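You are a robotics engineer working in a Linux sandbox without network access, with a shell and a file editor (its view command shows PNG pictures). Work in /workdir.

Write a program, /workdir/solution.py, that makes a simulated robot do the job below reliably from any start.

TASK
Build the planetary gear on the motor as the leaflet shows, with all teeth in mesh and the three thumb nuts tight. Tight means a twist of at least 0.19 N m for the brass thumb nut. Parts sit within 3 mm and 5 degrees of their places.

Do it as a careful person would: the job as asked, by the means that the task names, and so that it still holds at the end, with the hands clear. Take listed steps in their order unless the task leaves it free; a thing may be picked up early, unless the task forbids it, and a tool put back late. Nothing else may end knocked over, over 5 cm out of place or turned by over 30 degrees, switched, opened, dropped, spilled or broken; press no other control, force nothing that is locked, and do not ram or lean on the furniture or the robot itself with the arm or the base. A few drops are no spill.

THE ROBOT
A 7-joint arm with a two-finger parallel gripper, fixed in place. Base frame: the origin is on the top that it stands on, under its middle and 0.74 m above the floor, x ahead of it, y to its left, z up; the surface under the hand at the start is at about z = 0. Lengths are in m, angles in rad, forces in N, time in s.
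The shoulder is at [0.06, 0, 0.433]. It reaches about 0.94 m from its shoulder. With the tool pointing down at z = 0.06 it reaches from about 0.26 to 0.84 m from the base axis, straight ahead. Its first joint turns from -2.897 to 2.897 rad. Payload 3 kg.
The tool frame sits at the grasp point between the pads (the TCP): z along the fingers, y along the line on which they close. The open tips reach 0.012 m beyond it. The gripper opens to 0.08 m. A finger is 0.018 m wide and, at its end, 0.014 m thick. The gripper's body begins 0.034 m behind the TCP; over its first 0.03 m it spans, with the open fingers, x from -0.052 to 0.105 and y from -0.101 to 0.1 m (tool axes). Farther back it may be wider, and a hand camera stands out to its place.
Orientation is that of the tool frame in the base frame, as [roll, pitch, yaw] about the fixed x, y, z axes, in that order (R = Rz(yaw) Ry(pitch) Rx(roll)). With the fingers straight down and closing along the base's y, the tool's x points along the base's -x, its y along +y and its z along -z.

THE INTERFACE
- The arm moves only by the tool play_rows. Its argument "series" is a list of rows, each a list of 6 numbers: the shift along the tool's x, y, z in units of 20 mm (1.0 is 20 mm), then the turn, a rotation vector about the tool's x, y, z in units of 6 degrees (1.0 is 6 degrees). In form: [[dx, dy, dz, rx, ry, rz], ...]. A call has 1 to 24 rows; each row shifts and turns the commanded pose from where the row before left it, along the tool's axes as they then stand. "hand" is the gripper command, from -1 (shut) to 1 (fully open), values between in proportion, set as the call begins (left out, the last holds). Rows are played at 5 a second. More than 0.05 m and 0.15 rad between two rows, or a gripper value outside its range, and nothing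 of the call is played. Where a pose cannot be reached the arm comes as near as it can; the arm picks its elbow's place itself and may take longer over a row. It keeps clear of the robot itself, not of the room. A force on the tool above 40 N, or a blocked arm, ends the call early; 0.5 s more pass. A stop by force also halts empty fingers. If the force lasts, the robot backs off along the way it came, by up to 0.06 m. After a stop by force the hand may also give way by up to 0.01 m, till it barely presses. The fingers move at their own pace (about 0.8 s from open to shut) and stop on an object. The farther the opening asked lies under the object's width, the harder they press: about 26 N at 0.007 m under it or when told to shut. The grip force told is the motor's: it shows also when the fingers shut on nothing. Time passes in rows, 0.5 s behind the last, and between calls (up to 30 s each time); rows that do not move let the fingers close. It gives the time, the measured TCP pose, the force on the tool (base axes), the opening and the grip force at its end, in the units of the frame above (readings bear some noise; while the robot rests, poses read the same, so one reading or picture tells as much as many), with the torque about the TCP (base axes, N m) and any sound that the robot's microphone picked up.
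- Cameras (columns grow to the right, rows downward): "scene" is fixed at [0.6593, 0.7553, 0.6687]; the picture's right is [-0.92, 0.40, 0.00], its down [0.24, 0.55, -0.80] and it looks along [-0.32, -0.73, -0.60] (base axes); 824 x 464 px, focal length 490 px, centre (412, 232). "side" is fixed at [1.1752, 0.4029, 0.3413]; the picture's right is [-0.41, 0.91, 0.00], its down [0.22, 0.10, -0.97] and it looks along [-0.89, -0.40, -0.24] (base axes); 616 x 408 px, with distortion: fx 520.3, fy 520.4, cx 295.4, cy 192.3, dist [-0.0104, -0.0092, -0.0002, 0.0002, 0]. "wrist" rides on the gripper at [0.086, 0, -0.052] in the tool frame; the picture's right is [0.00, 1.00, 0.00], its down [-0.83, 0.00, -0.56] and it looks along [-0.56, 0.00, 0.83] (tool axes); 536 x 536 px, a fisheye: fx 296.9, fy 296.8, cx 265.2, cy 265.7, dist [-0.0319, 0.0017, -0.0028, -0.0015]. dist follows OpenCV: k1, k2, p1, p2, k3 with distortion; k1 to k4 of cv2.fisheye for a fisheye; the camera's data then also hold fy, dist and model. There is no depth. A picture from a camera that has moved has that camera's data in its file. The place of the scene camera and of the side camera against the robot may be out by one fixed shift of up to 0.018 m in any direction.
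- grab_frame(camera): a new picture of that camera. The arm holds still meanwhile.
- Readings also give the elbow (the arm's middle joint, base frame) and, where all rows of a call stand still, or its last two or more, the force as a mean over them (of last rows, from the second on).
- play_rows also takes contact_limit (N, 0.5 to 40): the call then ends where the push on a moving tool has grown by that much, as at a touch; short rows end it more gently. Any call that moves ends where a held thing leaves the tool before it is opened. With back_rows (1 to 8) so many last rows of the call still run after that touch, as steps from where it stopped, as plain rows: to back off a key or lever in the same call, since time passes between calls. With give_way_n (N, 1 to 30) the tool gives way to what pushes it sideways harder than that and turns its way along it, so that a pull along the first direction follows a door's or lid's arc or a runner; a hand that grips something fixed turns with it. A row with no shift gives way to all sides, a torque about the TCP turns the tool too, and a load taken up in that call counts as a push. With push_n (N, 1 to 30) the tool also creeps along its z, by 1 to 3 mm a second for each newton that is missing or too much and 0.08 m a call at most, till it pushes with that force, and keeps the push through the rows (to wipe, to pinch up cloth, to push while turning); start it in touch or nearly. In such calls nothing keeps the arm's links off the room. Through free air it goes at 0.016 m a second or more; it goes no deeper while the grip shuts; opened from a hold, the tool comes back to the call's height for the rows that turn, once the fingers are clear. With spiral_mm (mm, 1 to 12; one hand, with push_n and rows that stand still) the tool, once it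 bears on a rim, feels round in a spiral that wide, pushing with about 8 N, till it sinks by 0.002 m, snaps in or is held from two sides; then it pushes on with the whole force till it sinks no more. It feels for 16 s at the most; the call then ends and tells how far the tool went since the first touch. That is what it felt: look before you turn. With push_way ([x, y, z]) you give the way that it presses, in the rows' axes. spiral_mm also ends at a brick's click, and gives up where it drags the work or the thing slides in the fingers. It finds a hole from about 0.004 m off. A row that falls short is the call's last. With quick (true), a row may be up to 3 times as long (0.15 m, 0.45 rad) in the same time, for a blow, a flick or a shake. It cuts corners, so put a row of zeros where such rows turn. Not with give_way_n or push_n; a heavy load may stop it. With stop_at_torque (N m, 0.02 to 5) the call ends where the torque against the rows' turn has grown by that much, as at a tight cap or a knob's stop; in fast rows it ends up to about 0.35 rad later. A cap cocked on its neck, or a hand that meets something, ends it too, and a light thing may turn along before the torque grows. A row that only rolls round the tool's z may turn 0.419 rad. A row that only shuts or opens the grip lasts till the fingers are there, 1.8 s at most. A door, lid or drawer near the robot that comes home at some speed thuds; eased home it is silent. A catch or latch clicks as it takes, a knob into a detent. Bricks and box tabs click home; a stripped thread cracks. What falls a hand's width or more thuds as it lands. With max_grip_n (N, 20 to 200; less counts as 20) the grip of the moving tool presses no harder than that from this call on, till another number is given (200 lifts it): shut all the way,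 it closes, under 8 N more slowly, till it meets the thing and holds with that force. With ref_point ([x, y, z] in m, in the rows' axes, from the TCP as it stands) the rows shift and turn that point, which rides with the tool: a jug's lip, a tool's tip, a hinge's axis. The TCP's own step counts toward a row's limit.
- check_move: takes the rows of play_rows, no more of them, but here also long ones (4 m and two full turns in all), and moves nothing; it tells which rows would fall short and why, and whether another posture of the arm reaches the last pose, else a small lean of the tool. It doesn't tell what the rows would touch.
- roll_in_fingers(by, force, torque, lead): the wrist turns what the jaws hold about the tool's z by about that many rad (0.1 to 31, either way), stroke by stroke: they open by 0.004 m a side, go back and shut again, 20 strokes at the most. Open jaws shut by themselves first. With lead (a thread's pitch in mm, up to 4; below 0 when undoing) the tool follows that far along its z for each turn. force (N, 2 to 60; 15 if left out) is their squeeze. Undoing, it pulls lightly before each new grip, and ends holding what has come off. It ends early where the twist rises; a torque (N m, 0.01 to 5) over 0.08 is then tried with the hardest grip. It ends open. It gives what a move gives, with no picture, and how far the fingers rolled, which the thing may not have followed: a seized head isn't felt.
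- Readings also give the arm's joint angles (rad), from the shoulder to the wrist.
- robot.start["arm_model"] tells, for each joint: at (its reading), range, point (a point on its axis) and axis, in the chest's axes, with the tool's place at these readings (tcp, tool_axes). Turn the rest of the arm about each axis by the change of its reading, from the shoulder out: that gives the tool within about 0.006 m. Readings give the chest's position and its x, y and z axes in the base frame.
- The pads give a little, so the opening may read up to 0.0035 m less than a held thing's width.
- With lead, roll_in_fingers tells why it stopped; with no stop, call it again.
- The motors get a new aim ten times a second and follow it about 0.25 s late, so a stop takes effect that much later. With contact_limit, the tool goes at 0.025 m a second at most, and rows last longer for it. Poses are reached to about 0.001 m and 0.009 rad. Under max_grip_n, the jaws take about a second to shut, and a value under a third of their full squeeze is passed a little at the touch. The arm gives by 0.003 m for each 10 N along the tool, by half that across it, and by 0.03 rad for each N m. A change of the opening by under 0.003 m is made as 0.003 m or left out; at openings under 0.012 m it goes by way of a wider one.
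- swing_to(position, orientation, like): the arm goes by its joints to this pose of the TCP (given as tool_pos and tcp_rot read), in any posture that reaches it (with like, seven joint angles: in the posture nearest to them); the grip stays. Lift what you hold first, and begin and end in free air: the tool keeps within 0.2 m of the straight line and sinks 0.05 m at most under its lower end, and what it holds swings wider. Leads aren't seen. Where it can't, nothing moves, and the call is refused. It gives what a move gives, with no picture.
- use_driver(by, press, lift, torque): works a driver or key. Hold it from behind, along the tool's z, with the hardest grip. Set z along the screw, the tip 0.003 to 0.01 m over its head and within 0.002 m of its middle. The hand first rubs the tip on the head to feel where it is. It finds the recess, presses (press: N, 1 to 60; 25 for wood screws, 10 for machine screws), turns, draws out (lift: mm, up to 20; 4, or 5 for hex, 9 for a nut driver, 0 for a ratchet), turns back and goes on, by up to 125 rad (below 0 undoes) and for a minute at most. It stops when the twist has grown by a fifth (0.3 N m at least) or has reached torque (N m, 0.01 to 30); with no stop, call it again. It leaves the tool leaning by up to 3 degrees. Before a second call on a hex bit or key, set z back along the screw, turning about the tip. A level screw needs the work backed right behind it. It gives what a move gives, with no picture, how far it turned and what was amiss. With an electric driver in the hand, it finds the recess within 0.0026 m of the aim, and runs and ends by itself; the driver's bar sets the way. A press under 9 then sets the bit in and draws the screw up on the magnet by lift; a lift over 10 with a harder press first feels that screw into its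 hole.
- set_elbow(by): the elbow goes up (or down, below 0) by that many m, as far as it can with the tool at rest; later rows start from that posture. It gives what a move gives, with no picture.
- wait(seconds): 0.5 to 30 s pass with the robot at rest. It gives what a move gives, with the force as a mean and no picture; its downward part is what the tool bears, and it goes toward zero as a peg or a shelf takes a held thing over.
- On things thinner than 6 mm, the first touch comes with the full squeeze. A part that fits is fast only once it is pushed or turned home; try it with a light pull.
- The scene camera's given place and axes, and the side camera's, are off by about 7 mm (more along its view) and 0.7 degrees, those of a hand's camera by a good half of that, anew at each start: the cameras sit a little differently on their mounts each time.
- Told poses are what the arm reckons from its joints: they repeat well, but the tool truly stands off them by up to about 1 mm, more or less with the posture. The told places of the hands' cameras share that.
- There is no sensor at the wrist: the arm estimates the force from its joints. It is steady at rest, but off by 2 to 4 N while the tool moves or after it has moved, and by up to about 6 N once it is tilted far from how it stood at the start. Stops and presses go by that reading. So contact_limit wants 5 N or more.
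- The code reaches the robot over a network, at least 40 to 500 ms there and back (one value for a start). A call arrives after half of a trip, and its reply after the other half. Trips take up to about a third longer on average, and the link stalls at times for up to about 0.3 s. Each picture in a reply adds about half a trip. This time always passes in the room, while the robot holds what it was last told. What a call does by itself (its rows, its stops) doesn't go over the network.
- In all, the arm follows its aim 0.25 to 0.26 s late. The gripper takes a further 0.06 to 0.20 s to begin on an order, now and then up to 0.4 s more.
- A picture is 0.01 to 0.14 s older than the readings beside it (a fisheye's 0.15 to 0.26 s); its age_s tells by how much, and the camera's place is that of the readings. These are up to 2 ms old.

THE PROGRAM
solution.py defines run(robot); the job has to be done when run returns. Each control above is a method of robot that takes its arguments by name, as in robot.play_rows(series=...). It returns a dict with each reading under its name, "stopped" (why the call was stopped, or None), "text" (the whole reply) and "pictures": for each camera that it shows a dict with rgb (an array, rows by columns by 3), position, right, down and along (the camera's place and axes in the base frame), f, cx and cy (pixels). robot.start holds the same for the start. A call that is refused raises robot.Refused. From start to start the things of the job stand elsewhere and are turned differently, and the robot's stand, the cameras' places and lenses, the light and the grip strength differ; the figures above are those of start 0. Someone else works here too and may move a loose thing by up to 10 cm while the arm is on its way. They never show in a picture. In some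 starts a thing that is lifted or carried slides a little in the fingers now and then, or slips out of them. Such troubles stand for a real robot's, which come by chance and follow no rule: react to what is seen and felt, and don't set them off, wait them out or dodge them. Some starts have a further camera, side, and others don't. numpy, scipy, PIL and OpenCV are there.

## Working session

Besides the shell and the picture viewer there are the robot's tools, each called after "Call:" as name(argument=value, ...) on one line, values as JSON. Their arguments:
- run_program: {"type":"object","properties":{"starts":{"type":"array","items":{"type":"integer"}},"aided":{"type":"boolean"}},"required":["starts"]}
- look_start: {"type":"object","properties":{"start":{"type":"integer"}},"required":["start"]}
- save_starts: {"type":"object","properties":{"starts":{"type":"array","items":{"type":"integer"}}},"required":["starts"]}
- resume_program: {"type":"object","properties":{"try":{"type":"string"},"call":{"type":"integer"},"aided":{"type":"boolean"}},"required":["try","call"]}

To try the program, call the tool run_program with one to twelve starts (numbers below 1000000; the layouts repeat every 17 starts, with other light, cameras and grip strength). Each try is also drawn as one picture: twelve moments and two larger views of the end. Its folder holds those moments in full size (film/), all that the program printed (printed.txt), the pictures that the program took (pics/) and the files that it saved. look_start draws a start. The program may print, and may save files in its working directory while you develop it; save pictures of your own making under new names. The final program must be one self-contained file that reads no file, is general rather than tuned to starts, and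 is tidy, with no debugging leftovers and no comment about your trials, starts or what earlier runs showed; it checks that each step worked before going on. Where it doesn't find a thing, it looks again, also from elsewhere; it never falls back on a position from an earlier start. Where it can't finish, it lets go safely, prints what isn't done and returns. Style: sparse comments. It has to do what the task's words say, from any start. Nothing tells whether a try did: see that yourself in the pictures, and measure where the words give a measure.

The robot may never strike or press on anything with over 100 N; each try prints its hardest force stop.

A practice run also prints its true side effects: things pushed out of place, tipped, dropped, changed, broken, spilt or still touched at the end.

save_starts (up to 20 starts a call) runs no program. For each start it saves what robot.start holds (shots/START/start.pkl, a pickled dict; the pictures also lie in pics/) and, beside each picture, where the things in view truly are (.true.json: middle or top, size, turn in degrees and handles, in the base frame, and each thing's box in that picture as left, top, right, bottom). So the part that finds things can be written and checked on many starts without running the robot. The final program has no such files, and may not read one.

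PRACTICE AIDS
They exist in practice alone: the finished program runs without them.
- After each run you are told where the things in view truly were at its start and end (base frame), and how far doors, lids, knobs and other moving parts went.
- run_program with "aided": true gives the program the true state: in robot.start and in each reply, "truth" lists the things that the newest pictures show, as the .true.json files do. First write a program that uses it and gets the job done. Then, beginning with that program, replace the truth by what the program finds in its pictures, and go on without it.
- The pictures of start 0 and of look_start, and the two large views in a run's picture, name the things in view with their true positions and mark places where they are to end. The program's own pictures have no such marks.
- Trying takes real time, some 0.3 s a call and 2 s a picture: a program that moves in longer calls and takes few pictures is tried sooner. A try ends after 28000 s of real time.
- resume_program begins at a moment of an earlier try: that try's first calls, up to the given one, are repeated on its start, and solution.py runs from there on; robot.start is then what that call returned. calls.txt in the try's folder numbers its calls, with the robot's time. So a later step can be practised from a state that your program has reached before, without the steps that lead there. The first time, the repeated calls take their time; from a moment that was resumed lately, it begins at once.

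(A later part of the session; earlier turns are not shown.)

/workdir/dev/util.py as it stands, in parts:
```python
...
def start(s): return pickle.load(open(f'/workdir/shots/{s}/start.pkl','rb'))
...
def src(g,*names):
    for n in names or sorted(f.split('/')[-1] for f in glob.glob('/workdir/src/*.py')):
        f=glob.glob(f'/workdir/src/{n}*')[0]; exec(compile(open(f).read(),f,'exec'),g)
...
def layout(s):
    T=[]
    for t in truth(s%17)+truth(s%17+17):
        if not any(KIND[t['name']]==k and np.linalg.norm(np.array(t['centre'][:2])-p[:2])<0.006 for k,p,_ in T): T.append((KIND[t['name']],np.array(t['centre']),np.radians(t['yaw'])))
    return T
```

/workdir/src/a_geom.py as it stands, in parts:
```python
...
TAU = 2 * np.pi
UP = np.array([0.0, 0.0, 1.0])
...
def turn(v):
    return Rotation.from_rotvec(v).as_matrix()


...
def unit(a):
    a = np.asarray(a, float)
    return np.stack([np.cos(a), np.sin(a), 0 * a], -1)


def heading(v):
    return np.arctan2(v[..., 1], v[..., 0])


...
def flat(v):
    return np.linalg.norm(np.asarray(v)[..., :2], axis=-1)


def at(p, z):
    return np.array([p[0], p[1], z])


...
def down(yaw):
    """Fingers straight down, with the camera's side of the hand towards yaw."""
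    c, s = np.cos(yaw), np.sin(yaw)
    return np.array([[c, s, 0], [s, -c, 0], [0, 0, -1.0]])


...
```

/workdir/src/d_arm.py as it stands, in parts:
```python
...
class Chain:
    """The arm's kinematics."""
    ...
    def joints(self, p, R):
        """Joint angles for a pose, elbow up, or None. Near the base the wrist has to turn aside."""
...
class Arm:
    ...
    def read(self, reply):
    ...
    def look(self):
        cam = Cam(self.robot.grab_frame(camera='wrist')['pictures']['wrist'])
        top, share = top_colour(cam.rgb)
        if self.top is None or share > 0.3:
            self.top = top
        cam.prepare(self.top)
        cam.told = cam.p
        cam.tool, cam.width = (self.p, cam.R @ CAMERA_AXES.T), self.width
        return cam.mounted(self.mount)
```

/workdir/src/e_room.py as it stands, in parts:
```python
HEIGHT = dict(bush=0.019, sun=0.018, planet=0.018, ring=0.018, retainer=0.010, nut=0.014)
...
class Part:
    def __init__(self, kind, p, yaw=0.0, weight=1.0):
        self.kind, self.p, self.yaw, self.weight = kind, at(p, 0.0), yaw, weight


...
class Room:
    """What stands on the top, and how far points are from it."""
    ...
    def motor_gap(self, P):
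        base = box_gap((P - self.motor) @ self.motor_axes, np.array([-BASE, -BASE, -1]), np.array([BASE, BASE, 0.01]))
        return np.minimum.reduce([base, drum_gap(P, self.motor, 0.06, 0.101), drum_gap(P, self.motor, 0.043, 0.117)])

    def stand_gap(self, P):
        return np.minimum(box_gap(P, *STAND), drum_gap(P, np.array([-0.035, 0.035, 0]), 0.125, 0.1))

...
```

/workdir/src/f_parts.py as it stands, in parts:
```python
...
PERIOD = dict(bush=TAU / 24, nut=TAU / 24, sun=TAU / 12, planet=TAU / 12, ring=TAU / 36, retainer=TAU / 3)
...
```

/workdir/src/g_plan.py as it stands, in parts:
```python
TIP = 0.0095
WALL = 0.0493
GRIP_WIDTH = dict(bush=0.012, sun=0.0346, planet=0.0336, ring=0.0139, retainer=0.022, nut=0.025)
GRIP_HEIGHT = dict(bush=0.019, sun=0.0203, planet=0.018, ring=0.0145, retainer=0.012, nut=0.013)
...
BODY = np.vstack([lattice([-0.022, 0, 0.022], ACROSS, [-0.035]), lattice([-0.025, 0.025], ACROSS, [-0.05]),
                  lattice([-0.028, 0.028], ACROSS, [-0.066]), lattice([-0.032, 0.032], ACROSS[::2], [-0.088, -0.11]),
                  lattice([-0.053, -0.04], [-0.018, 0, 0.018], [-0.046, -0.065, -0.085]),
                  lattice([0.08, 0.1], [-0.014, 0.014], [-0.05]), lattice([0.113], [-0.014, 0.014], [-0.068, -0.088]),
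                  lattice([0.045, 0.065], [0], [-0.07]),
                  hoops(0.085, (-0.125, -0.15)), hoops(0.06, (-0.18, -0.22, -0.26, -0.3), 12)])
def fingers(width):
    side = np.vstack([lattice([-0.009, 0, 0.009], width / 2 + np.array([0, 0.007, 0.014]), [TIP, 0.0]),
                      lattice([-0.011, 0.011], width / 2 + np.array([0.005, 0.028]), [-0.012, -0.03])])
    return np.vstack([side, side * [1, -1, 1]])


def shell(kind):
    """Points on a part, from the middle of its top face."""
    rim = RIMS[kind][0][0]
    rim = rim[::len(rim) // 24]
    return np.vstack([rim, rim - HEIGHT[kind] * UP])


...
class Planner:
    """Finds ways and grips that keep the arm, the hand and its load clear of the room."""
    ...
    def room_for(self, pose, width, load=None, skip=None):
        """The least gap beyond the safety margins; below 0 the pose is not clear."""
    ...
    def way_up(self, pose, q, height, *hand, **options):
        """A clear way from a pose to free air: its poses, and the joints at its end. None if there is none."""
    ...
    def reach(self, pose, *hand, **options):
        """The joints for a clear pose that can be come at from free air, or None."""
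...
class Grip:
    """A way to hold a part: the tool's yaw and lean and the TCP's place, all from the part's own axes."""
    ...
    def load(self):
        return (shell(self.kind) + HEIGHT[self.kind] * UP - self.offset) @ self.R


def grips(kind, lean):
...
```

```bash
cd /workdir; cat src/g_plan.py; cat dev/build.sh dev/rec.py dev/util.py dev/t.py dev/e1.py
```

```text
TIP = 0.0095
WALL = 0.0493
GRIP_WIDTH = dict(bush=0.012, sun=0.0346, planet=0.0336, ring=0.0139, retainer=0.022, nut=0.025)
GRIP_HEIGHT = dict(bush=0.019, sun=0.0203, planet=0.018, ring=0.0145, retainer=0.012, nut=0.013)
HOVER = (0.17, 0.24, 0.33)


def lattice(xs, ys, zs):
    return np.stack(np.meshgrid(xs, ys, zs), -1).reshape(-1, 3)


def hoops(radius, heights, n=20):
    return np.vstack([radius * unit(np.arange(n) * TAU / n) + z * UP for z in heights])


ACROSS = np.linspace(-0.103, 0.103, 21)
BODY = np.vstack([lattice([-0.022, 0, 0.022], ACROSS, [-0.035]), lattice([-0.025, 0.025], ACROSS, [-0.05]),
                  lattice([-0.028, 0.028], ACROSS, [-0.066]), lattice([-0.032, 0.032], ACROSS[::2], [-0.088, -0.11]),
                  lattice([-0.053, -0.04], [-0.018, 0, 0.018], [-0.046, -0.065, -0.085]),
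                  lattice([0.08, 0.1], [-0.014, 0.014], [-0.05]), lattice([0.113], [-0.014, 0.014], [-0.068, -0.088]),
                  lattice([0.045, 0.065], [0], [-0.07]),
                  hoops(0.085, (-0.125, -0.15)), hoops(0.06, (-0.18, -0.22, -0.26, -0.3), 12)])


def fingers(width):
    side = np.vstack([lattice([-0.009, 0, 0.009], width / 2 + np.array([0, 0.007, 0.014]), [TIP, 0.0]),
                      lattice([-0.011, 0.011], width / 2 + np.array([0.005, 0.028]), [-0.012, -0.03])])
    return np.vstack([side, side * [1, -1, 1]])


def shell(kind):
    """Points on a part, from the middle of its top face."""
    rim = RIMS[kind][0][0]
    rim = rim[::len(rim) // 24]
    return np.vstack([rim, rim - HEIGHT[kind] * UP])


def part_gap(part, P):
    gap = drum_gap(P, part.p, RADIUS[part.kind], HEIGHT[part.kind])
    if part.kind == 'retainer' and part.yaw is not None:
        low, high = np.array([0, -0.011, -1]), np.array([0.056, 0.011, HEIGHT['retainer']])
        gap = np.min([box_gap((P - part.p) @ turn((part.yaw + k * TAU / 3) * UP), low, high) for k in range(3)], 0)
    return gap


def between(a, b, t):
    return a[0] + (b[0] - a[0]) * t, a[1] @ turn(rotvec(a[1].T @ b[1]) * t)


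class Planner:
    """Finds ways and grips that keep the arm, the hand and its load clear of the room."""

    def __init__(self, chain, room):
        self.chain, self.room = chain, room

    def room_for(self, pose, width, load=None, skip=None):
        """The least gap beyond the safety margins; below 0 the pose is not clear."""
        (p, R), room = pose, self.room
        body, tips = p + BODY @ R.T, p + fingers(width) @ R.T
        P = np.vstack([body, tips])
        gaps = [body[:, 2].min() - 0.004, tips[:, 2].min() - 0.001 + 0.05, room.motor_gap(P).min() - 0.004,
                room.leaflet_gap(P).min() - 0.008, room.stand_gap(P).min() - 0.008]
        low = P[P[:, 2] < 0.03]
        if load is not None:
            Q = p + load @ R.T
            gaps += [room.motor_gap(Q).min() - 0.002, room.leaflet_gap(Q).min(), room.stand_gap(Q).min()]
            low = np.vstack([low, Q[Q[:, 2] < 0.03]])
        if len(low):
            gaps += [part_gap(s, low).min() - 0.003 for s in room.parts if s is not skip and flat(s.p - p) < 0.25]
        return min(gaps)

    def arm_room(self, q):
        _, _, points, _ = self.chain.pose(q)
        P = points[4] + np.outer(np.linspace(0, 1, 6), points[3] - points[4])
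        return self.room.leaflet_gap(P).min() - 0.085

    def line(self, a, b, q, *hand, **options):
        """The joints at the end of a clear straight line from a to b, or None."""
        n = int(max(np.linalg.norm(b[0] - a[0]) / 0.015, np.linalg.norm(rotvec(a[1].T @ b[1])) / 0.12)) + 1
        floor = min(0.0, self.room_for(a, *hand, **options) - 0.0005)
        poses = [between(a, b, k / n) for k in range(1, n + 1)]
        if any(self.room_for(pose, *hand, **options) < floor for pose in poses):
            return None
        for pose in poses[(n - 1) % 3::3]:
            q = self.chain.near(*pose, q)
            if q is None or self.arm_room(q) < 0:
                return None
        return q

    def way_up(self, pose, q, height, *hand, **options):
        """A clear way from a pose to free air: its poses, and the joints at its end. None if there is none."""
        p, R = pose
        if p[2] > height - 0.012:
            return [pose], q
        outward = unit(heading(p - self.chain.shoulder))
        ways = [UP, -R[:, 2] / abs(R[2, 2]), UP + 0.6 * outward, UP + 1.2 * outward,
                UP - 0.5 * self.room.leaflet_axes[:, 0], UP - 0.5 * outward]
        for first in ways[:2] if R[2, 2] > -0.999 else ways[:1]:
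            middle = p + first * max(0.045 - p[2], 0.0), R
            q1 = self.line(pose, middle, q, *hand, **options)
            for way in ways if q1 is not None else ():
                top = middle[0] + way * (height - middle[0][2]), R
                q2 = self.line(middle, top, q1, *hand, **options)
                if q2 is not None and self.room_for(top, *hand, **options) > 0.02:
                    return [pose, middle, top], q2
        return None

    def swing_clear(self, q0, q1, *hand):
        for t in np.linspace(0, 1, 4 + int(abs(q1 - q0).max() / 0.2)):
            q = q0 + (q1 - q0) * t
            pose = self.chain.pose(q)[:2]
            if self.room_for(pose, *hand) < 0.018 or self.arm_room(q) < 0 or pose[0][2] < 0.14:
                return False
        return True

    def reach(self, pose, *hand, **options):
        """The joints for a clear pose that can be come at from free air, or None."""
        if self.room_for(pose, *hand, **options) < 0:
            return None
        q = self.chain.joints(*pose)
        if q is None or self.arm_room(q) < 0 or self.way_up(pose, q, HOVER[0], *hand, **options) is None:
            return None
        return q


class Grip:
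    """A way to hold a part: the tool's yaw and lean and the TCP's place, all from the part's own axes."""

    def __init__(self, kind, yaw, lean, offset, final):
        self.kind, self.yaw, self.lean, self.final = kind, yaw, lean, final and lean == 0
        self.offset = at(offset, max(GRIP_HEIGHT[kind], 0.0025 + TIP * np.cos(lean) + 0.009 * abs(np.sin(lean))))
        self.R = down(yaw) @ turn([0, lean, 0])
        self.offset[:2] -= 0.004 * self.R[:2, 2]

    def pose(self, p, yaw):
        A = turn(yaw * UP)
        return at(p, 0.0) + A @ self.offset, A @ self.R

    def load(self):
        return (shell(self.kind) + HEIGHT[self.kind] * UP - self.offset) @ self.R


def grips(kind, lean):
    if kind == 'ring':
        return [Grip(kind, a + s * TAU / 4, lean, WALL * unit(a), True) for a in np.arange(18) * TAU / 18 for s in (1, -1)]
    if kind == 'retainer':
        return [Grip(kind, a + s, lean, r * unit(a), r < 0.03)
                for r in (0.022, 0.045) for s in (np.pi, 0) for a in np.arange(3) * TAU / 3]
    if kind == 'sun':
        # Set off towards one pin, the fingers pass the bushes on the other two.
        return [Grip(kind, k * TAU / 12, lean, (1, 0, -1, 0)[k % 4] * 0.003 * unit(k * TAU / 12), k % 2 == 0)
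                for k in range(12)]
    return [Grip(kind, a, lean, np.zeros(3), True) for a in np.arange(0.5, 24 if kind != 'planet' else 12) * PERIOD[kind]]
#!/bin/bash
# build.sh [extra.py]: the sources, an optional experiment, and the recorder
cd /workdir; cat src/*.py $1 dev/rec.py > solution.py; python3 -m py_compile solution.py && wc -l solution.py


import pickle as _pk, traceback as _tb
class _Rec:
    def __init__(s, robot):
        s._r = robot; s.start = robot.start; s.Refused = robot.Refused; s.n = 0; s.last = robot.start; s.log = open('log.txt', 'w'); s.tag = ''
        _pk.dump({k: v for k, v in robot.start.items()}, open('start.pkl', 'wb'))
    def __getattr__(s, name):
        f = getattr(s._r, name)
        def call(**kw):
            s.n += 1
            who = '>'.join(x.name for x in _tb.extract_stack()[:-1] if x.filename.endswith('solution.py') and x.name not in ('run', '_main', 'follow', 'go', '<module>'))
            try: d = f(**kw)
            except Exception as e:
                s.log.write(f'{s.n} {name} {who} REFUSED {e}\n'); s.log.flush(); raise
            if name == 'grab_frame':
                pics = {k: dict(v, rgb=cv2.imencode('.png', v['rgb'])[1]) for k, v in d['pictures'].items()}
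                _pk.dump({'pictures': pics, 'arm': {k: v for k, v in s.last.items() if k != 'pictures'}, 'truth': d.get('truth'), 'who': who}, open(f'p{s.n:04d}.pkl', 'wb'))
                s.log.write(f'{s.n} PIC {who}\n')
            elif name == 'check_move':
                s.log.write(f'{s.n} check {who} {d["text"][:200]!r}\n')
            else:
                s.last = d
                o = {k: v for k, v in kw.items() if k not in ('series', 'position', 'orientation', 'like')}
                extra = {k: v for k, v in d.items() if k not in ('t', 'tool_pos', 'tcp_rot', 'ft_force', 'torque', 'gripper_width', 'gripper_force', 'joint angles', 'elbow', 'chest position', 'chest axes', 'pictures', 'stopped', 'text', 'truth', 'mean force') and not k.startswith('joints allow')}
                s.log.write(f"{s.n} t{d['t']} {name[:5]} {who} n{len(kw.get('series', []))} {o} p{(np.array(d['tool_pos']) * 1000).round(1).tolist()} r{d['tcp_rot']} F{d.get('mean force', d['ft_force'])} T{d['torque']} w{d['gripper_width']} g{d['gripper_force']} {(d['stopped'] or '')[:110]} {extra or ''}\n")
            s.log.flush()
            return d
        return call
_main = run
def run(robot):
    global REC
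    np.set_printoptions(precision=4, suppress=True, linewidth=200)
    REC = _Rec(robot)
    _main(REC)
def dbg(*a):
    REC.log.write('   # ' + ' '.join(str(x) for x in a) + '\n'); REC.log.flush()
import sys,pickle,json,glob,numpy as np,cv2
np.set_printoptions(precision=4,suppress=True,linewidth=200)
def grid(ims,n):
    ims=list(ims)
    while len(ims)%n: ims.append(np.zeros_like(ims[0]))
    return np.vstack([np.hstack(ims[i:i+n]) for i in range(0,len(ims),n)])
def save(f,im):
    im=np.clip(im,0,255).astype(np.uint8); cv2.imwrite(f,im[:,:,::-1] if im.ndim==3 else im)
def start(s): return pickle.load(open(f'/workdir/shots/{s}/start.pkl','rb'))
def truth(s):
    seen={}
    for f in glob.glob(f'/workdir/shots/{s}/pics/*.true.json'):
        for x in json.load(open(f))['things']: seen[(x['name'],tuple(x['centre']))]=x
    return list(seen.values())
def src(g,*names):
    for n in names or sorted(f.split('/')[-1] for f in glob.glob('/workdir/src/*.py')):
        f=glob.glob(f'/workdir/src/{n}*')[0]; exec(compile(open(f).read(),f,'exec'),g)
def label(im,t):
    im=np.ascontiguousarray(np.clip(im,0,255).astype(np.uint8)); cv2.putText(im,str(t),(4,16),0,0.5,(255,255,0),1); return im
def pic(f):
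    d=pickle.load(open(f,'rb'))
    for v in d['pictures'].values(): v['rgb']=cv2.imdecode(v['rgb'],1)
    return d
def wrist(g,f,mount=np.zeros(6),top=None):
    d=pic(f); cam=g['Cam'](d['pictures']['wrist']); t,share=g['top_colour'](cam.rgb); cam.prepare(t if top is None else top); cam.told=cam.p
    cam.tool=(np.array(d['arm']['tool_pos']),cam.R@g['CAMERA_AXES'].T); cam.width=d['arm']['gripper_width']; cam.d=d
    return cam.mounted(mount)
def rundir(n): return glob.glob(f'/workdir/runs/{int(n):03d}_*')[0]
def pics(n,who=''): return [f for f in sorted(glob.glob(rundir(n)+'/p0*.pkl')) if who in pickle.load(open(f,'rb'))['who']]
def rundir(n):
    n=str(n); a,_,b=n.partition('_'); return glob.glob(f'/workdir/runs/{int(a):03d}_start{b or "*"}')[0]
def pics(n,who=''): return [f for f in sorted(glob.glob(rundir(n)+'/p0*.pkl')) if who in pickle.load(open(f,'rb'))['who']]
KIND={'brass bush':'bush','brass thumb nut':'nut','sun gear':'sun','planet gear':'planet','ring gear':'ring','retainer':'retainer','leaflet':'leaflet'}
def layout(s):
    T=[]
    for t in truth(s%17)+truth(s%17+17):
        if not any(KIND[t['name']]==k and np.linalg.norm(np.array(t['centre'][:2])-p[:2])<0.006 for k,p,_ in T): T.append((KIND[t['name']],np.array(t['centre']),np.radians(t['yaw'])))
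    return T
from util import *
import time
src(globals())
M={0:(.406,.016),1:(.371,.266),2:(.37,.334),3:(.23,.407),4:(.438,.192),5:(.23,.408),6:(.37,.264),7:(.407,.3),8:(.406,.442),9:(.401,-.025),10:(.402,.274),11:(.434,.192),12:(.175,.451),13:(.088,.478),14:(.45,-.175),15:(.408,.232),16:(.398,.27)}
ch=Chain(start(0))
for s in range(17):
    T=layout(s); L=[t for t in T if t[0]=='leaflet']
    if not L: L=[('leaflet',np.array({14:(.472,.151,0),2:(.13,.52,0)}[s]),np.radians({14:-2,2:45}[s]))]
    back=L[0][2]+TAU/4; room=Room(at(M[s],0),np.round(back/(TAU/8))*TAU/8,at(L[0][1],0)-0.0965*unit(back),back)
    room.parts=[Part(k,p,y+(k=='sun')*TAU/4) for k,p,y in T if k!='leaflet']
    pl=Planner(ch,room); out=[]; t=time.time()
    for part in room.parts:
        res=None
        for lean in (0,-.17,.17,-.33,.3,-.5,.45,-.62,-.75):
            ok=[]
            for g in grips(part.kind,lean):
                pose=g.pose(part.p,part.yaw); q=pl.reach(pose,GRIP_WIDTH[part.kind]+0.014,skip=part)
                if q is not None and pl.way_up(pose,q,0.17,GRIP_WIDTH[part.kind],g.load(),skip=part): ok.append((g,q))
                if len(ok)>=3: break
            if ok: res=(lean,len(ok),any(g.final for g,_ in ok),min(abs(q[4]) for _,q in ok).round(1)); break
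        if res is None or res[0] or res[1]<3 or res[3]>0.2: out.append(f'{part.kind}{part.p[:2]}:{res}')
    print(s,*out,round(time.time()-t),sep='\n     ' if len(out)>9 else ' ')


def run(robot):
    arm = Arm(robot)
    cam = Cam(robot.start['pictures']['scene']); cam.prepare(top_colour(cam.rgb)[0])
    score, c, yaw = spot_motor(cam); dbg('scene', score, c, yaw)
    arm.follow([(at(arm.p, max(arm.p[2], 0.35)), arm.R), (at(c, 0.35), arm.R)])
    az = heading(c - arm.chain.shoulder)
    def visit(p, R):
        q = arm.chain.joints(p, R); dbg('q', q)
        arm.swing(p, R, q); arm.follow([], rest=1)
        return arm.look()
    for k in (180, 90, 270, 360):
        cam = visit(at(c, 0.35), down(az + np.radians(k)))
    cam.prepare(arm.top)
    score, c, yaw = spot_motor(cam); dbg('wrist', score, c, yaw)
    for k, z, back in ((360, 0.2, 0.0), (360, 0.14, 0), (270, 0.14, 0), (180, 0.14, 0), (90, 0.14, 0), (135, 0.14, 0.05), (225, 0.14, 0.05), (315, 0.14, 0.02)):
        R = down(az + np.radians(k))
        visit(at(c, z) - back * R[:, 0], R)
```

View /workdir/start0/pics/000_scene.png

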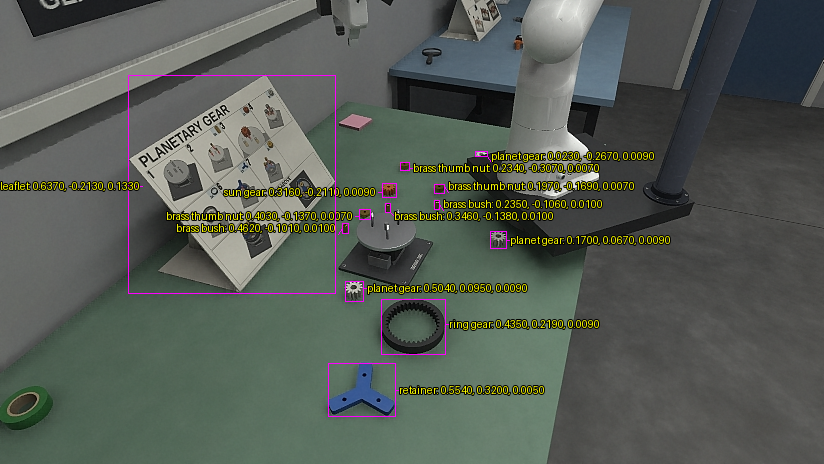

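```bash
cd /workdir; cat runs/009_start0/log.txt | cut -c1-260 | head -20; ls runs/009_start0; cat dev/e2.py; cd dev; python3 -c "
from util import *
for k,p,y in layout(0): print(k,p,np.degrees(y).round(1))
import pickle
print(pickle.load(open('cal9.pkl','rb')))
"
```

```text
   # scene 0.7737834025441934 [0.394 0.    0.   ] 0.7853981633974483
1 t5.9 play_  n9 {} p[393.1, 0.2, 349.5] r[-3.14, 0.0, 3.142] F[1.1, -1.3, 0.7] T[0.19, -0.02, -0.05] w0.0799 g0.1  
   # q [ 0.0003 -0.564   0.      2.8438  0.      0.8619  0.    ]
2 t7.5 swing visit>swing n0 {} p[393.8, 0.3, 350.3] r[3.141, -0.002, 3.142] F[1.6, 1.1, 1.7] T[0.0, 0.18, 0.03] w0.0799 g0.1  
3 t8.4 play_ visit n1 {} p[393.9, 0.3, 350.5] r[3.141, 0.0, 3.142] F[1.64, 1.14, 1.7] T[0.0, 0.18, 0.02] w0.0799 g0.1  
4 PIC visit>look
   # q [ 0.0003 -0.564   0.      2.8438  0.      0.8619  1.5708]
5 t11.9 swing visit>swing n0 {} p[393.9, 0.3, 350.0] r[-3.14, 0.003, 1.569] F[0.7, 0.8, -0.3] T[0.02, 0.14, -0.06] w0.0799 g0.0  
6 t12.9 play_ visit n1 {} p[393.9, 0.3, 350.0] r[-3.14, 0.003, 1.571] F[0.74, 0.8, -0.31] T[0.02, 0.15, -0.06] w0.0799 g0.0  
7 PIC visit>look
   # q [ 0.0003 -0.564   0.      2.8438  0.      0.8619 -1.5707]
8 t18.5 swing visit>swing n0 {} p[393.9, 0.4, 350.0] r[3.138, 0.0, -1.569] F[0.8, -0.6, -1.2] T[0.18, 0.09, -0.03] w0.0799 g0.0  
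9 t19.4 play_ visit n1 {} p[393.9, 0.5, 350.1] r[3.138, 0.0, -1.569] F[0.71, -0.55, -1.2] T[0.18, 0.09, -0.02] w0.0799 g0.1  
10 PIC visit>look
   # q [ 0.0003 -0.564   0.      2.8438  0.      0.8619 -3.1415]
11 t22.9 swing visit>swing n0 {} p[393.9, 0.4, 349.9] r[3.138, -0.002, 0.002] F[1.1, -0.3, -1.4] T[0.13, 0.07, -0.03] w0.0799 g0.0  
12 t23.8 play_ visit n1 {} p[393.9, 0.4, 349.9] r[3.138, -0.002, 0.0] F[1.1, -0.28, -1.36] T[0.12, 0.07, -0.03] w0.0799 g0.1  
13 PIC visit>look
   # wrist 0.7095769632087108 [0.402 0.02  0.   ] 0.7853981633974483
   # q [ 0.059  -0.0454 -0.0003  2.904  -0.0002  0.2831 -3.083 ]
calls.txt
film
film.png
log.txt
p0004.pkl
p0007.pkl
p0010.pkl
p0013.pkl
p0016.pkl
p0019.pkl
p0022.pkl
p0025.pkl
p0028.pkl
p0031.pkl
p0034.pkl
p0037.pkl
pics
printed.txt
solution.py
start.pkl


def run(robot):
    arm = Arm(robot)
    cam = Cam(robot.start['pictures']['side'])
    p = np.array([0.72, 0.2, 0.26]); a = heading(cam.p - p)
    arm.go(at(arm.p, 0.4))
    p = np.array([0.62, 0.12, 0.2]); R = down(a + np.pi)
    arm.swing(p, R, arm.chain.joints(p, R))
    arm.go(at(p, 0.02), width=0.0)
    for z in (0.014, 0.013, 0.012, 0.011, 0.010, 0.009, 0.008, 0.007, 0.006):
        arm.go(at(p, z), rest=2)
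    arm.go(at(p, 0.02), width=0.03, rest=3)
    for z in (0.014, 0.012, 0.011, 0.010, 0.009, 0.008, 0.007, 0.006):
        arm.go(at(p, z), rest=2)
    arm.go(at(p, 0.1))
sun [ 0.316 -0.211  0.009] 52.0
ring [0.435 0.219 0.009] 69.0
retainer [0.554 0.32  0.005] 36.0
bush [ 0.462 -0.101  0.01 ] 77.0
planet [0.504 0.095 0.009] -175.0
bush [ 0.346 -0.138  0.01 ] 117.0
planet [ 0.023 -0.267  0.009] 117.0
bush [ 0.235 -0.106  0.01 ] -149.0
planet [0.17  0.067 0.009] -121.0
nut [ 0.403 -0.137  0.007] -133.0
nut [ 0.197 -0.169  0.007] -7.0
nut [ 0.234 -0.307  0.007] -136.0
leaflet [ 0.637 -0.213  0.133] -131.0
{0: (array([0.4067, 0.0176, 0.    ]), np.float64(0.7894530147750288), np.float64(1.315111343209123), array([ 0.0005, -0.0034, -0.0012,  0.0003,  0.0029, -0.0054])), 1: (array([0.3714, 0.2658, 0.    ]), np.float64(0.7870810370027445), np.float64(0.26320539161754547), array([ 0.0051,  0.0006,  0.0072, -0.0032,  0.0063,  0.0009])), 3: (array([0.2297, 0.4067, 0.    ]), np.float64(0.7932452884680808), np.float64(0.26725076691573196), array([-0.0019,  0.0019, -0.0047,  0.0051, -0.0004, -0.0016])), 7: (array([0.4074, 0.2996, 0.    ]), np.float64(0.7754869550882281), np.float64(0.2520536336071108), array([-0.0011, -0.0043, -0.0002, -0.0036,  0.0027, -0.0019])), 8: (array([0.4064, 0.4415, 0.    ]), np.float64(0.7829186158816015), np.float64(1.3059603440390706), array([ 0.0011,  0.0007, -0.0006, -0.0033,  0.0021,  0.0002])), 9: (array([ 0.4006, -0.0246,  0.    ]), np.float64(0.0010319493188386398), np.float64(1.5717046458658797), array([-0.0019, -0.0044, -0.002 , -0.0026,  0.0103, -0.0017])), 12: (array([0.1752, 0.4507, 0.    ]), np.float64(-0.0034889788997273206), np.float64(1.0427525246629612), array([ 0.0032, -0.0009,  0.0039, -0.005 ,  0.0049,  0.0031])), 14: (array([ 0.4498, -0.1749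,  0.    ]), np.float64(0.0004540532924541572), np.float64(1.571162583886666), array([-0.0051,  0.0012,  0.0027,  0.0031,  0.0118, -0.0039]))}
```

```bash
cd /workdir; python3 - <<'E'
import re
s=open('src/g_plan.py').read()
s=s.replace("TIP = 0.0095","TIP = 0.0123")
s=s.replace("GRIP_HEIGHT = dict(bush=0.019, sun=0.0203, planet=0.018, ring=0.0145, retainer=0.012, nut=0.013)","GRIP_HEIGHT = dict(bush=0.020, sun=0.020, planet=0.019, ring=0.016, retainer=0.0142, nut=0.0155)")
s=s.replace("0.0025 + TIP * np.cos(lean)","0.0018 + TIP * np.cos(lean)")
open('src/g_plan.py','w').write(s)
E
cat > dev/t3.py <<'E'
from util import *
src(globals())
M={0:(.406,.016),6:(.37,.264)}
for s,xy in ((0,(.17,.067)),(6,(.177,.213))):
    ch=Chain(start(s))
    T=layout(s); L=[t for t in T if t[0]=='leaflet']
    back=L[0][2]+TAU/4; room=Room(at(M[s],0),np.round(back/(TAU/8))*TAU/8,at(L[0][1],0)-0.0965*unit(back),back)
    room.parts=[Part(k,p,y+(k=='sun')*TAU/4) for k,p,y in T if k!='leaflet']
    pl=Planner(ch,room); part=min(room.parts,key=lambda a:flat(a.p-at(xy,0)))
    print(s,[(a.kind,a.p[:2]) for a in room.parts if flat(a.p-part.p)<0.15])
    for lean in (0,-.17,.17,-.33,.3,-.5,.45,-.6,.6,.75):
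        out=[]
        for g in grips(part.kind,lean)[::1 if s==0 else 2]:
            pose=g.pose(part.p,part.yaw); w=GRIP_WIDTH[part.kind]+0.014; p,R=pose
            P=np.vstack([p+BODY@R.T,p+fingers(w)@R.T])
            q=ch.joints(*pose); rf=pl.room_for(pose,w,skip=part)
            why='K' if q is None else 'ok'
            if rf<0: why+=':'+('S' if room.stand_gap(P).min()<0.008 else 'M' if room.motor_gap(P).min()<0.004 else 'F' if (p+BODY@R.T)[:,2].min()<0.004 else 'P')+str(int(rf*1000))
            elif q is not None: why+=str(pl.way_up(pose,q,0.17,w,skip=part) is not None)[0]
            out.append(f'{int(np.degrees(heading(R[:,0])))}{why}')
        print(lean,*out)
E
cd dev; python3 t3.py
```

```text
0 [('planet', array([0.17 , 0.067]))]
0 -106K:S-27 -76K:S-29 -46K:S-24 -16K:S-24 13K:S-24 43K:S-24 73K:S-27 103K:S-29 133K:S-23 163K:S-23 -166K:S-26 -136K:S-23
-0.17 -106K:S-32 -76K:S-29 -46K:S-24 -16K:S-21 13K:S-21 43K:S-21 73K:S-27 103K:S-28 133K:S-28 163K:S-35 -166K:S-41 -136K:S-27
0.17 -106K:S-27 -76K:S-28 -46K:S-28 -16K:S-27 13K:S-27 43K:S-27 73K:S-32 103K:S-29 133K:S-26 163K:S-26 -166K:S-26 -136K:S-26
-0.33 -106K:S-36 -76K:S-28 -46K:S-22 -16ok:S-15 13ok:S-15 43ok:S-22 73ok:S-22 103K:S-29 133K:S-35 163K:S-42 -166K:S-56 -136K:S-22
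0.3 -106ok:S-22 -76K:S-29 -46K:S-34 -16K:S-23 13K:S-23 43K:S-23 73K:S-35 103K:S-28 133K:S-22 163ok:S-17 -166ok:S-17 -136ok:S-22
-0.5 -106K:S-42 -76K:S-27 -46ok:S-22 -16ok:S-6 13ok:S-4 43ok:S-22 73ok:S-27 103ok:S-29 133K:S-42 163K:S-47 -166K:S-65 -136K:S-27
0.45 -106ok:S-23 -76ok:S-29 -46K:S-40 -16K:S-26 13K:S-26 43K:S-26 73K:S-41 103ok:S-28 133ok:S-22 163ok:S-9 -166ok:S-9 -136ok:S-22
-0.6 -106K:S-44 -76ok:S-26 -46ok:S-22 -16ok:S-2 13ok:F0 43ok:S-22 73ok:S-22 103ok:S-29 133ok:S-45 163K:S-48 -166K:S-71 -136K:S-34
0.6 -106ok:S-22 -76ok:S-29 -46ok:S-45 -16K:S-33 13K:S-33 43K:S-34 73K:S-44 103ok:S-26 133ok:S-22 163ok:S-2 -166ok:S-2 -136ok:S-22
0.75 -106ok:S-25 -76ok:S-29 -46ok:S-48 -16ok:S-52 14K:S-55 43K:S-46 73ok:S-46 103ok:S-25 133ok:S-21 163okT -166okT -136ok:S-21
6 [('ring', array([0.243, 0.139])), ('nut', array([0.177, 0.213]))]
0 -48K:S-26 -18K:S-26 11K:S-22 41K:S-33 71K:S-27 101K:S-26 131K:S-26 161K:S-26 -168K:S-24 -138K:S-33 -108K:S-27 -78K:S-26
-0.17 -48K:S-22 -18ok:S-18 11ok:S-17 41ok:S-31 71ok:S-32 101ok:S-26 131ok:S-44 161K:S-23 -168K:S-28 -138K:S-31 -108K:S-24 -78K:S-23
0.17 -48ok:S-23 -18K:S-23 11K:S-28 41K:S-31 71K:S-23 101K:S-23 131K:S-22 161ok:S-18 -168ok:S-26 -138ok:S-31 -108ok:S-32 -78ok:S-22
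-0.33 -48K:S-20 -18ok:S-9 11ok:S-11 41ok:S-28 71ok:S-36 101ok:S-39 131ok:S-54 161ok:S-21 -168K:S-32 -138K:S-32 -108K:S-18 -78K:S-20
0.3 -48ok:S-20 -18ok:S-18 11K:S-32 41K:S-32 71K:S-18 101K:S-19 131K:S-20 161ok:S-11 -168ok:S-20 -138ok:S-29 -108ok:S-35 -78ok:S-20
-0.5 -48ok:S-20 -18ok:S-8 11ok:M-7 41ok:P-30 71ok:P-41 101ok:S-51 131ok:S-68 161ok:S-38 -168K:S-39 -138K:S-34 -108K:S-26 -78K:S-26
0.45 -48ok:S-37 -18ok:S-32 11K:S-36 41K:S-34 71K:S-25 101K:S-25 131ok:S-20 161ok:S-5 -168ok:S-11 -138ok:S-29 -108ok:S-40 -78ok:S-27
-0.6 -48ok:S-20 -18ok:F-14 11ok:M-12 41ok:M-31 71ok:F-44 101ok:S-57 131ok:S-76 161ok:S-43 -168K:S-45 -138K:S-36 -108K:S-26 -78K:S-20
0.6 -48ok:S-58 -18ok:S-43 11K:S-45 41K:S-36 71K:S-26 101K:S-20 131ok:S-20 161ok:S-4 -168ok:S-12 -138ok:S-31 -108ok:P-44 -78ok:S-43
0.75 -48ok:S-80 -18ok:S-57 11ok:S-51 41K:S-32 71K:S-27 101ok:S-23 131ok:S-23 161ok:M-12 -168ok:M-29 -138ok:M-33 -108ok:P-49 -78ok:S-61
```

```bash
cd /workdir; python3 - <<'E'
s=open('src/g_plan.py').read()
s=s.replace("sun=0.020,","sun=0.021,")
s=s.replace("tips[:, 2].min() - 0.001 + 0.05, ","")
s=s.replace("room.stand_gap(P).min() - 0.008]","room.stand_gap(P).min() - 0.004]")
s=s[:s.index("class Grip:")]+'''class Grip:
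    """A way to hold a part: the tool's yaw and lean and the TCP's place, all from the part's own axes.
    A grip that is not final serves only to bring the part to a better place."""

    def __init__(self, kind, yaw, lean, offset, final=True):
        self.kind, self.final = kind, final and lean == 0
        self.R = down(yaw) @ turn([0, lean, 0])
        self.offset = at(offset, max(GRIP_HEIGHT[kind], 0.0018 + TIP * np.cos(lean) + 0.009 * abs(np.sin(lean))))
        self.offset[:2] -= 0.004 * self.R[:2, 2]

    def pose(self, p, yaw):
        A = turn(yaw * UP)
        return at(p, 0.0) + A @ self.offset, A @ self.R

    def load(self):
        return (shell(self.kind) + HEIGHT[self.kind] * UP - self.offset) @ self.R


def grips(kind, lean):
    if kind == 'ring':
        return [Grip(kind, yaw, lean, (WALL, 0)) for yaw in (TAU / 4, -TAU / 4)]
    if kind == 'retainer':
        return [Grip(kind, yaw, lean, (r, 0), r < 0.03) for r in (0.02, 0.045) for yaw in (np.pi, 0)]
    if kind == 'sun':
        # Set off towards one pin, the fingers pass the bushes on the other two.
        return [Grip(kind, k * TAU / 12, lean, (1, 0, -1, 0)[k % 4] * 0.003 * unit(k * TAU / 12), k % 2 == 0)
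                for k in range(12)]
    return [Grip(kind, TAU / 24 if kind == 'planet' else 0, lean, (0, 0))]


def like_yaws(kind, yaw):
    """The turns under which a part is the same."""
    return [yaw] if kind == 'sun' else yaw + np.arange(0, TAU - 1e-6, PERIOD[kind])
'''
open('src/g_plan.py','w').write(s)
s=open('src/e_room.py').read()
s=s.replace("def __init__(self, kind, p, yaw=0.0, weight=1.0):","def __init__(self, kind, p, yaw=None, weight=1.0):")
open('src/e_room.py','w').write(s)
s=open('src/d_arm.py').read()
s=s.replace("        cam.told = cam.p\n","")
open('src/d_arm.py','w').write(s)
E
cat > dev/t.py <<'E'
from util import *
import time
src(globals(),'a','b_c','b_e','c','d','e','f','g')
M={0:(.406,.016),1:(.371,.266),2:(.37,.334),3:(.23,.407),4:(.438,.192),5:(.23,.408),6:(.37,.264),7:(.407,.3),8:(.406,.442),9:(.401,-.025),10:(.402,.274),11:(.434,.192),12:(.175,.451),13:(.088,.478),14:(.45,-.175),15:(.408,.232),16:(.398,.27)}
ch=Chain(start(0))
for s in range(17):
    T=layout(s); L=[t for t in T if t[0]=='leaflet']
    if s==2: continue
    if not L: L=[('leaflet',np.array({14:(.472,.151,0),2:(.13,.52,0)}[s]),np.radians({14:-2,2:45}[s]))]
    back=L[0][2]+TAU/4; room=Room(at(M[s],0),np.round(back/(TAU/8))*TAU/8,at(L[0][1],0)-0.0965*unit(back),back)
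    room.parts=[Part(k,p,y+(k=='sun')*TAU/4) for k,p,y in T if k!='leaflet']
    pl=Planner(ch,room); out=[]; t=time.time()
    for part in room.parts:
        res=None
        for lean in (0,-.15,.15,-.3,.3,-.4,.4,-.5,.5,-.58,.6,.75):
            ok=[]
            for g in grips(part.kind,lean):
              for y in like_yaws(part.kind,part.yaw):
                pose=g.pose(part.p,y); q=pl.reach(pose,GRIP_WIDTH[part.kind]+0.012,skip=part)
                if q is not None and pl.way_up(pose,q,0.17,GRIP_WIDTH[part.kind],g.load(),skip=part): ok.append((g,q))
                if len(ok)>=3: break
            if ok: res=(lean,len(ok),any(g.final for g,_ in ok),float(min(abs(q[4]) for _,q in ok).round(1))); break
        if res is None or res[0] or not res[2]: out.append(f'{part.kind}{part.p[:2]}:{res}')
    print(s,*out,round(time.time()-t))
E
cd dev; python3 t.py
```

```text
0 bush[ 0.235 -0.106]:(-0.15, 3, False, 0.0) planet[0.17  0.067]:(-0.58, 2, False, 0.4) nut[ 0.197 -0.169]:(-0.15, 3, False, 0.2) 12
1 sun[0.748 0.392]:(-0.15, 3, False, 0.0) retainer[ 0.249 -0.084]:(0, 2, False, 0.0) nut[0.446 0.349]:(-0.15, 3, False, 0.0) 7
3 retainer[0.217 0.097]:(-0.3, 3, False, 0.2) planet[0.259 0.781]:(-0.3, 3, False, 0.0) planet[0.432 0.72 ]:(-0.3, 3, False, 0.0) bush[0.318 0.365]:(-0.4, 1, False, 0.6) planet[0.551 0.637]:(-0.3, 3, False, 0.1) 11
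4 retainer[ 0.228 -0.044]:(-0.15, 2, False, 0.0) planet[0.706 0.495]:(-0.3, 2, False, 0.1) 8
5 sun[0.312 0.484]:(-0.15, 2, False, 0.0) planet[0.426 0.706]:(-0.15, 3, False, 0.0) 5
6 planet[0.758 0.349]:(-0.15, 3, False, 0.0) nut[0.177 0.213]:(-0.4, 1, False, 1.0) 8
7 retainer[0.278 0.019]:(0, 2, False, 0.0) bush[0.612 0.579]:(-0.15, 3, False, 0.0) planet[0.715 0.431]:(-0.15, 3, False, 0.0) nut[0.705 0.506]:(-0.3, 3, False, 0.0) 11
8 planet[0.189 0.132]:(-0.3, 1, False, 0.4) nut[0.506 0.382]:(-0.15, 2, False, 0.2) 4
9 8
10 6
11 planet[0.756 0.365]:(-0.15, 3, False, 0.0) 6
12 sun[0.157 0.572]:(0, 1, False, 0.0) planet[0.34  0.747]:(-0.15, 3, False, 0.0) 5
13 nut[0.252 0.758]:(-0.15, 3, False, 0.1) 7
14 nut[ 0.872 -0.149]:(-0.4, 3, False, 0.0) 11
15 retainer[0.268 0.005]:(0, 2, False, 0.0) bush[0.759 0.404]:(-0.3, 3, False, 0.1) 9
16 sun[0.859 0.259]:(-0.5, 2, False, 0.2) bush[0.732 0.407]:(-0.15, 3, False, 0.1) 9
```

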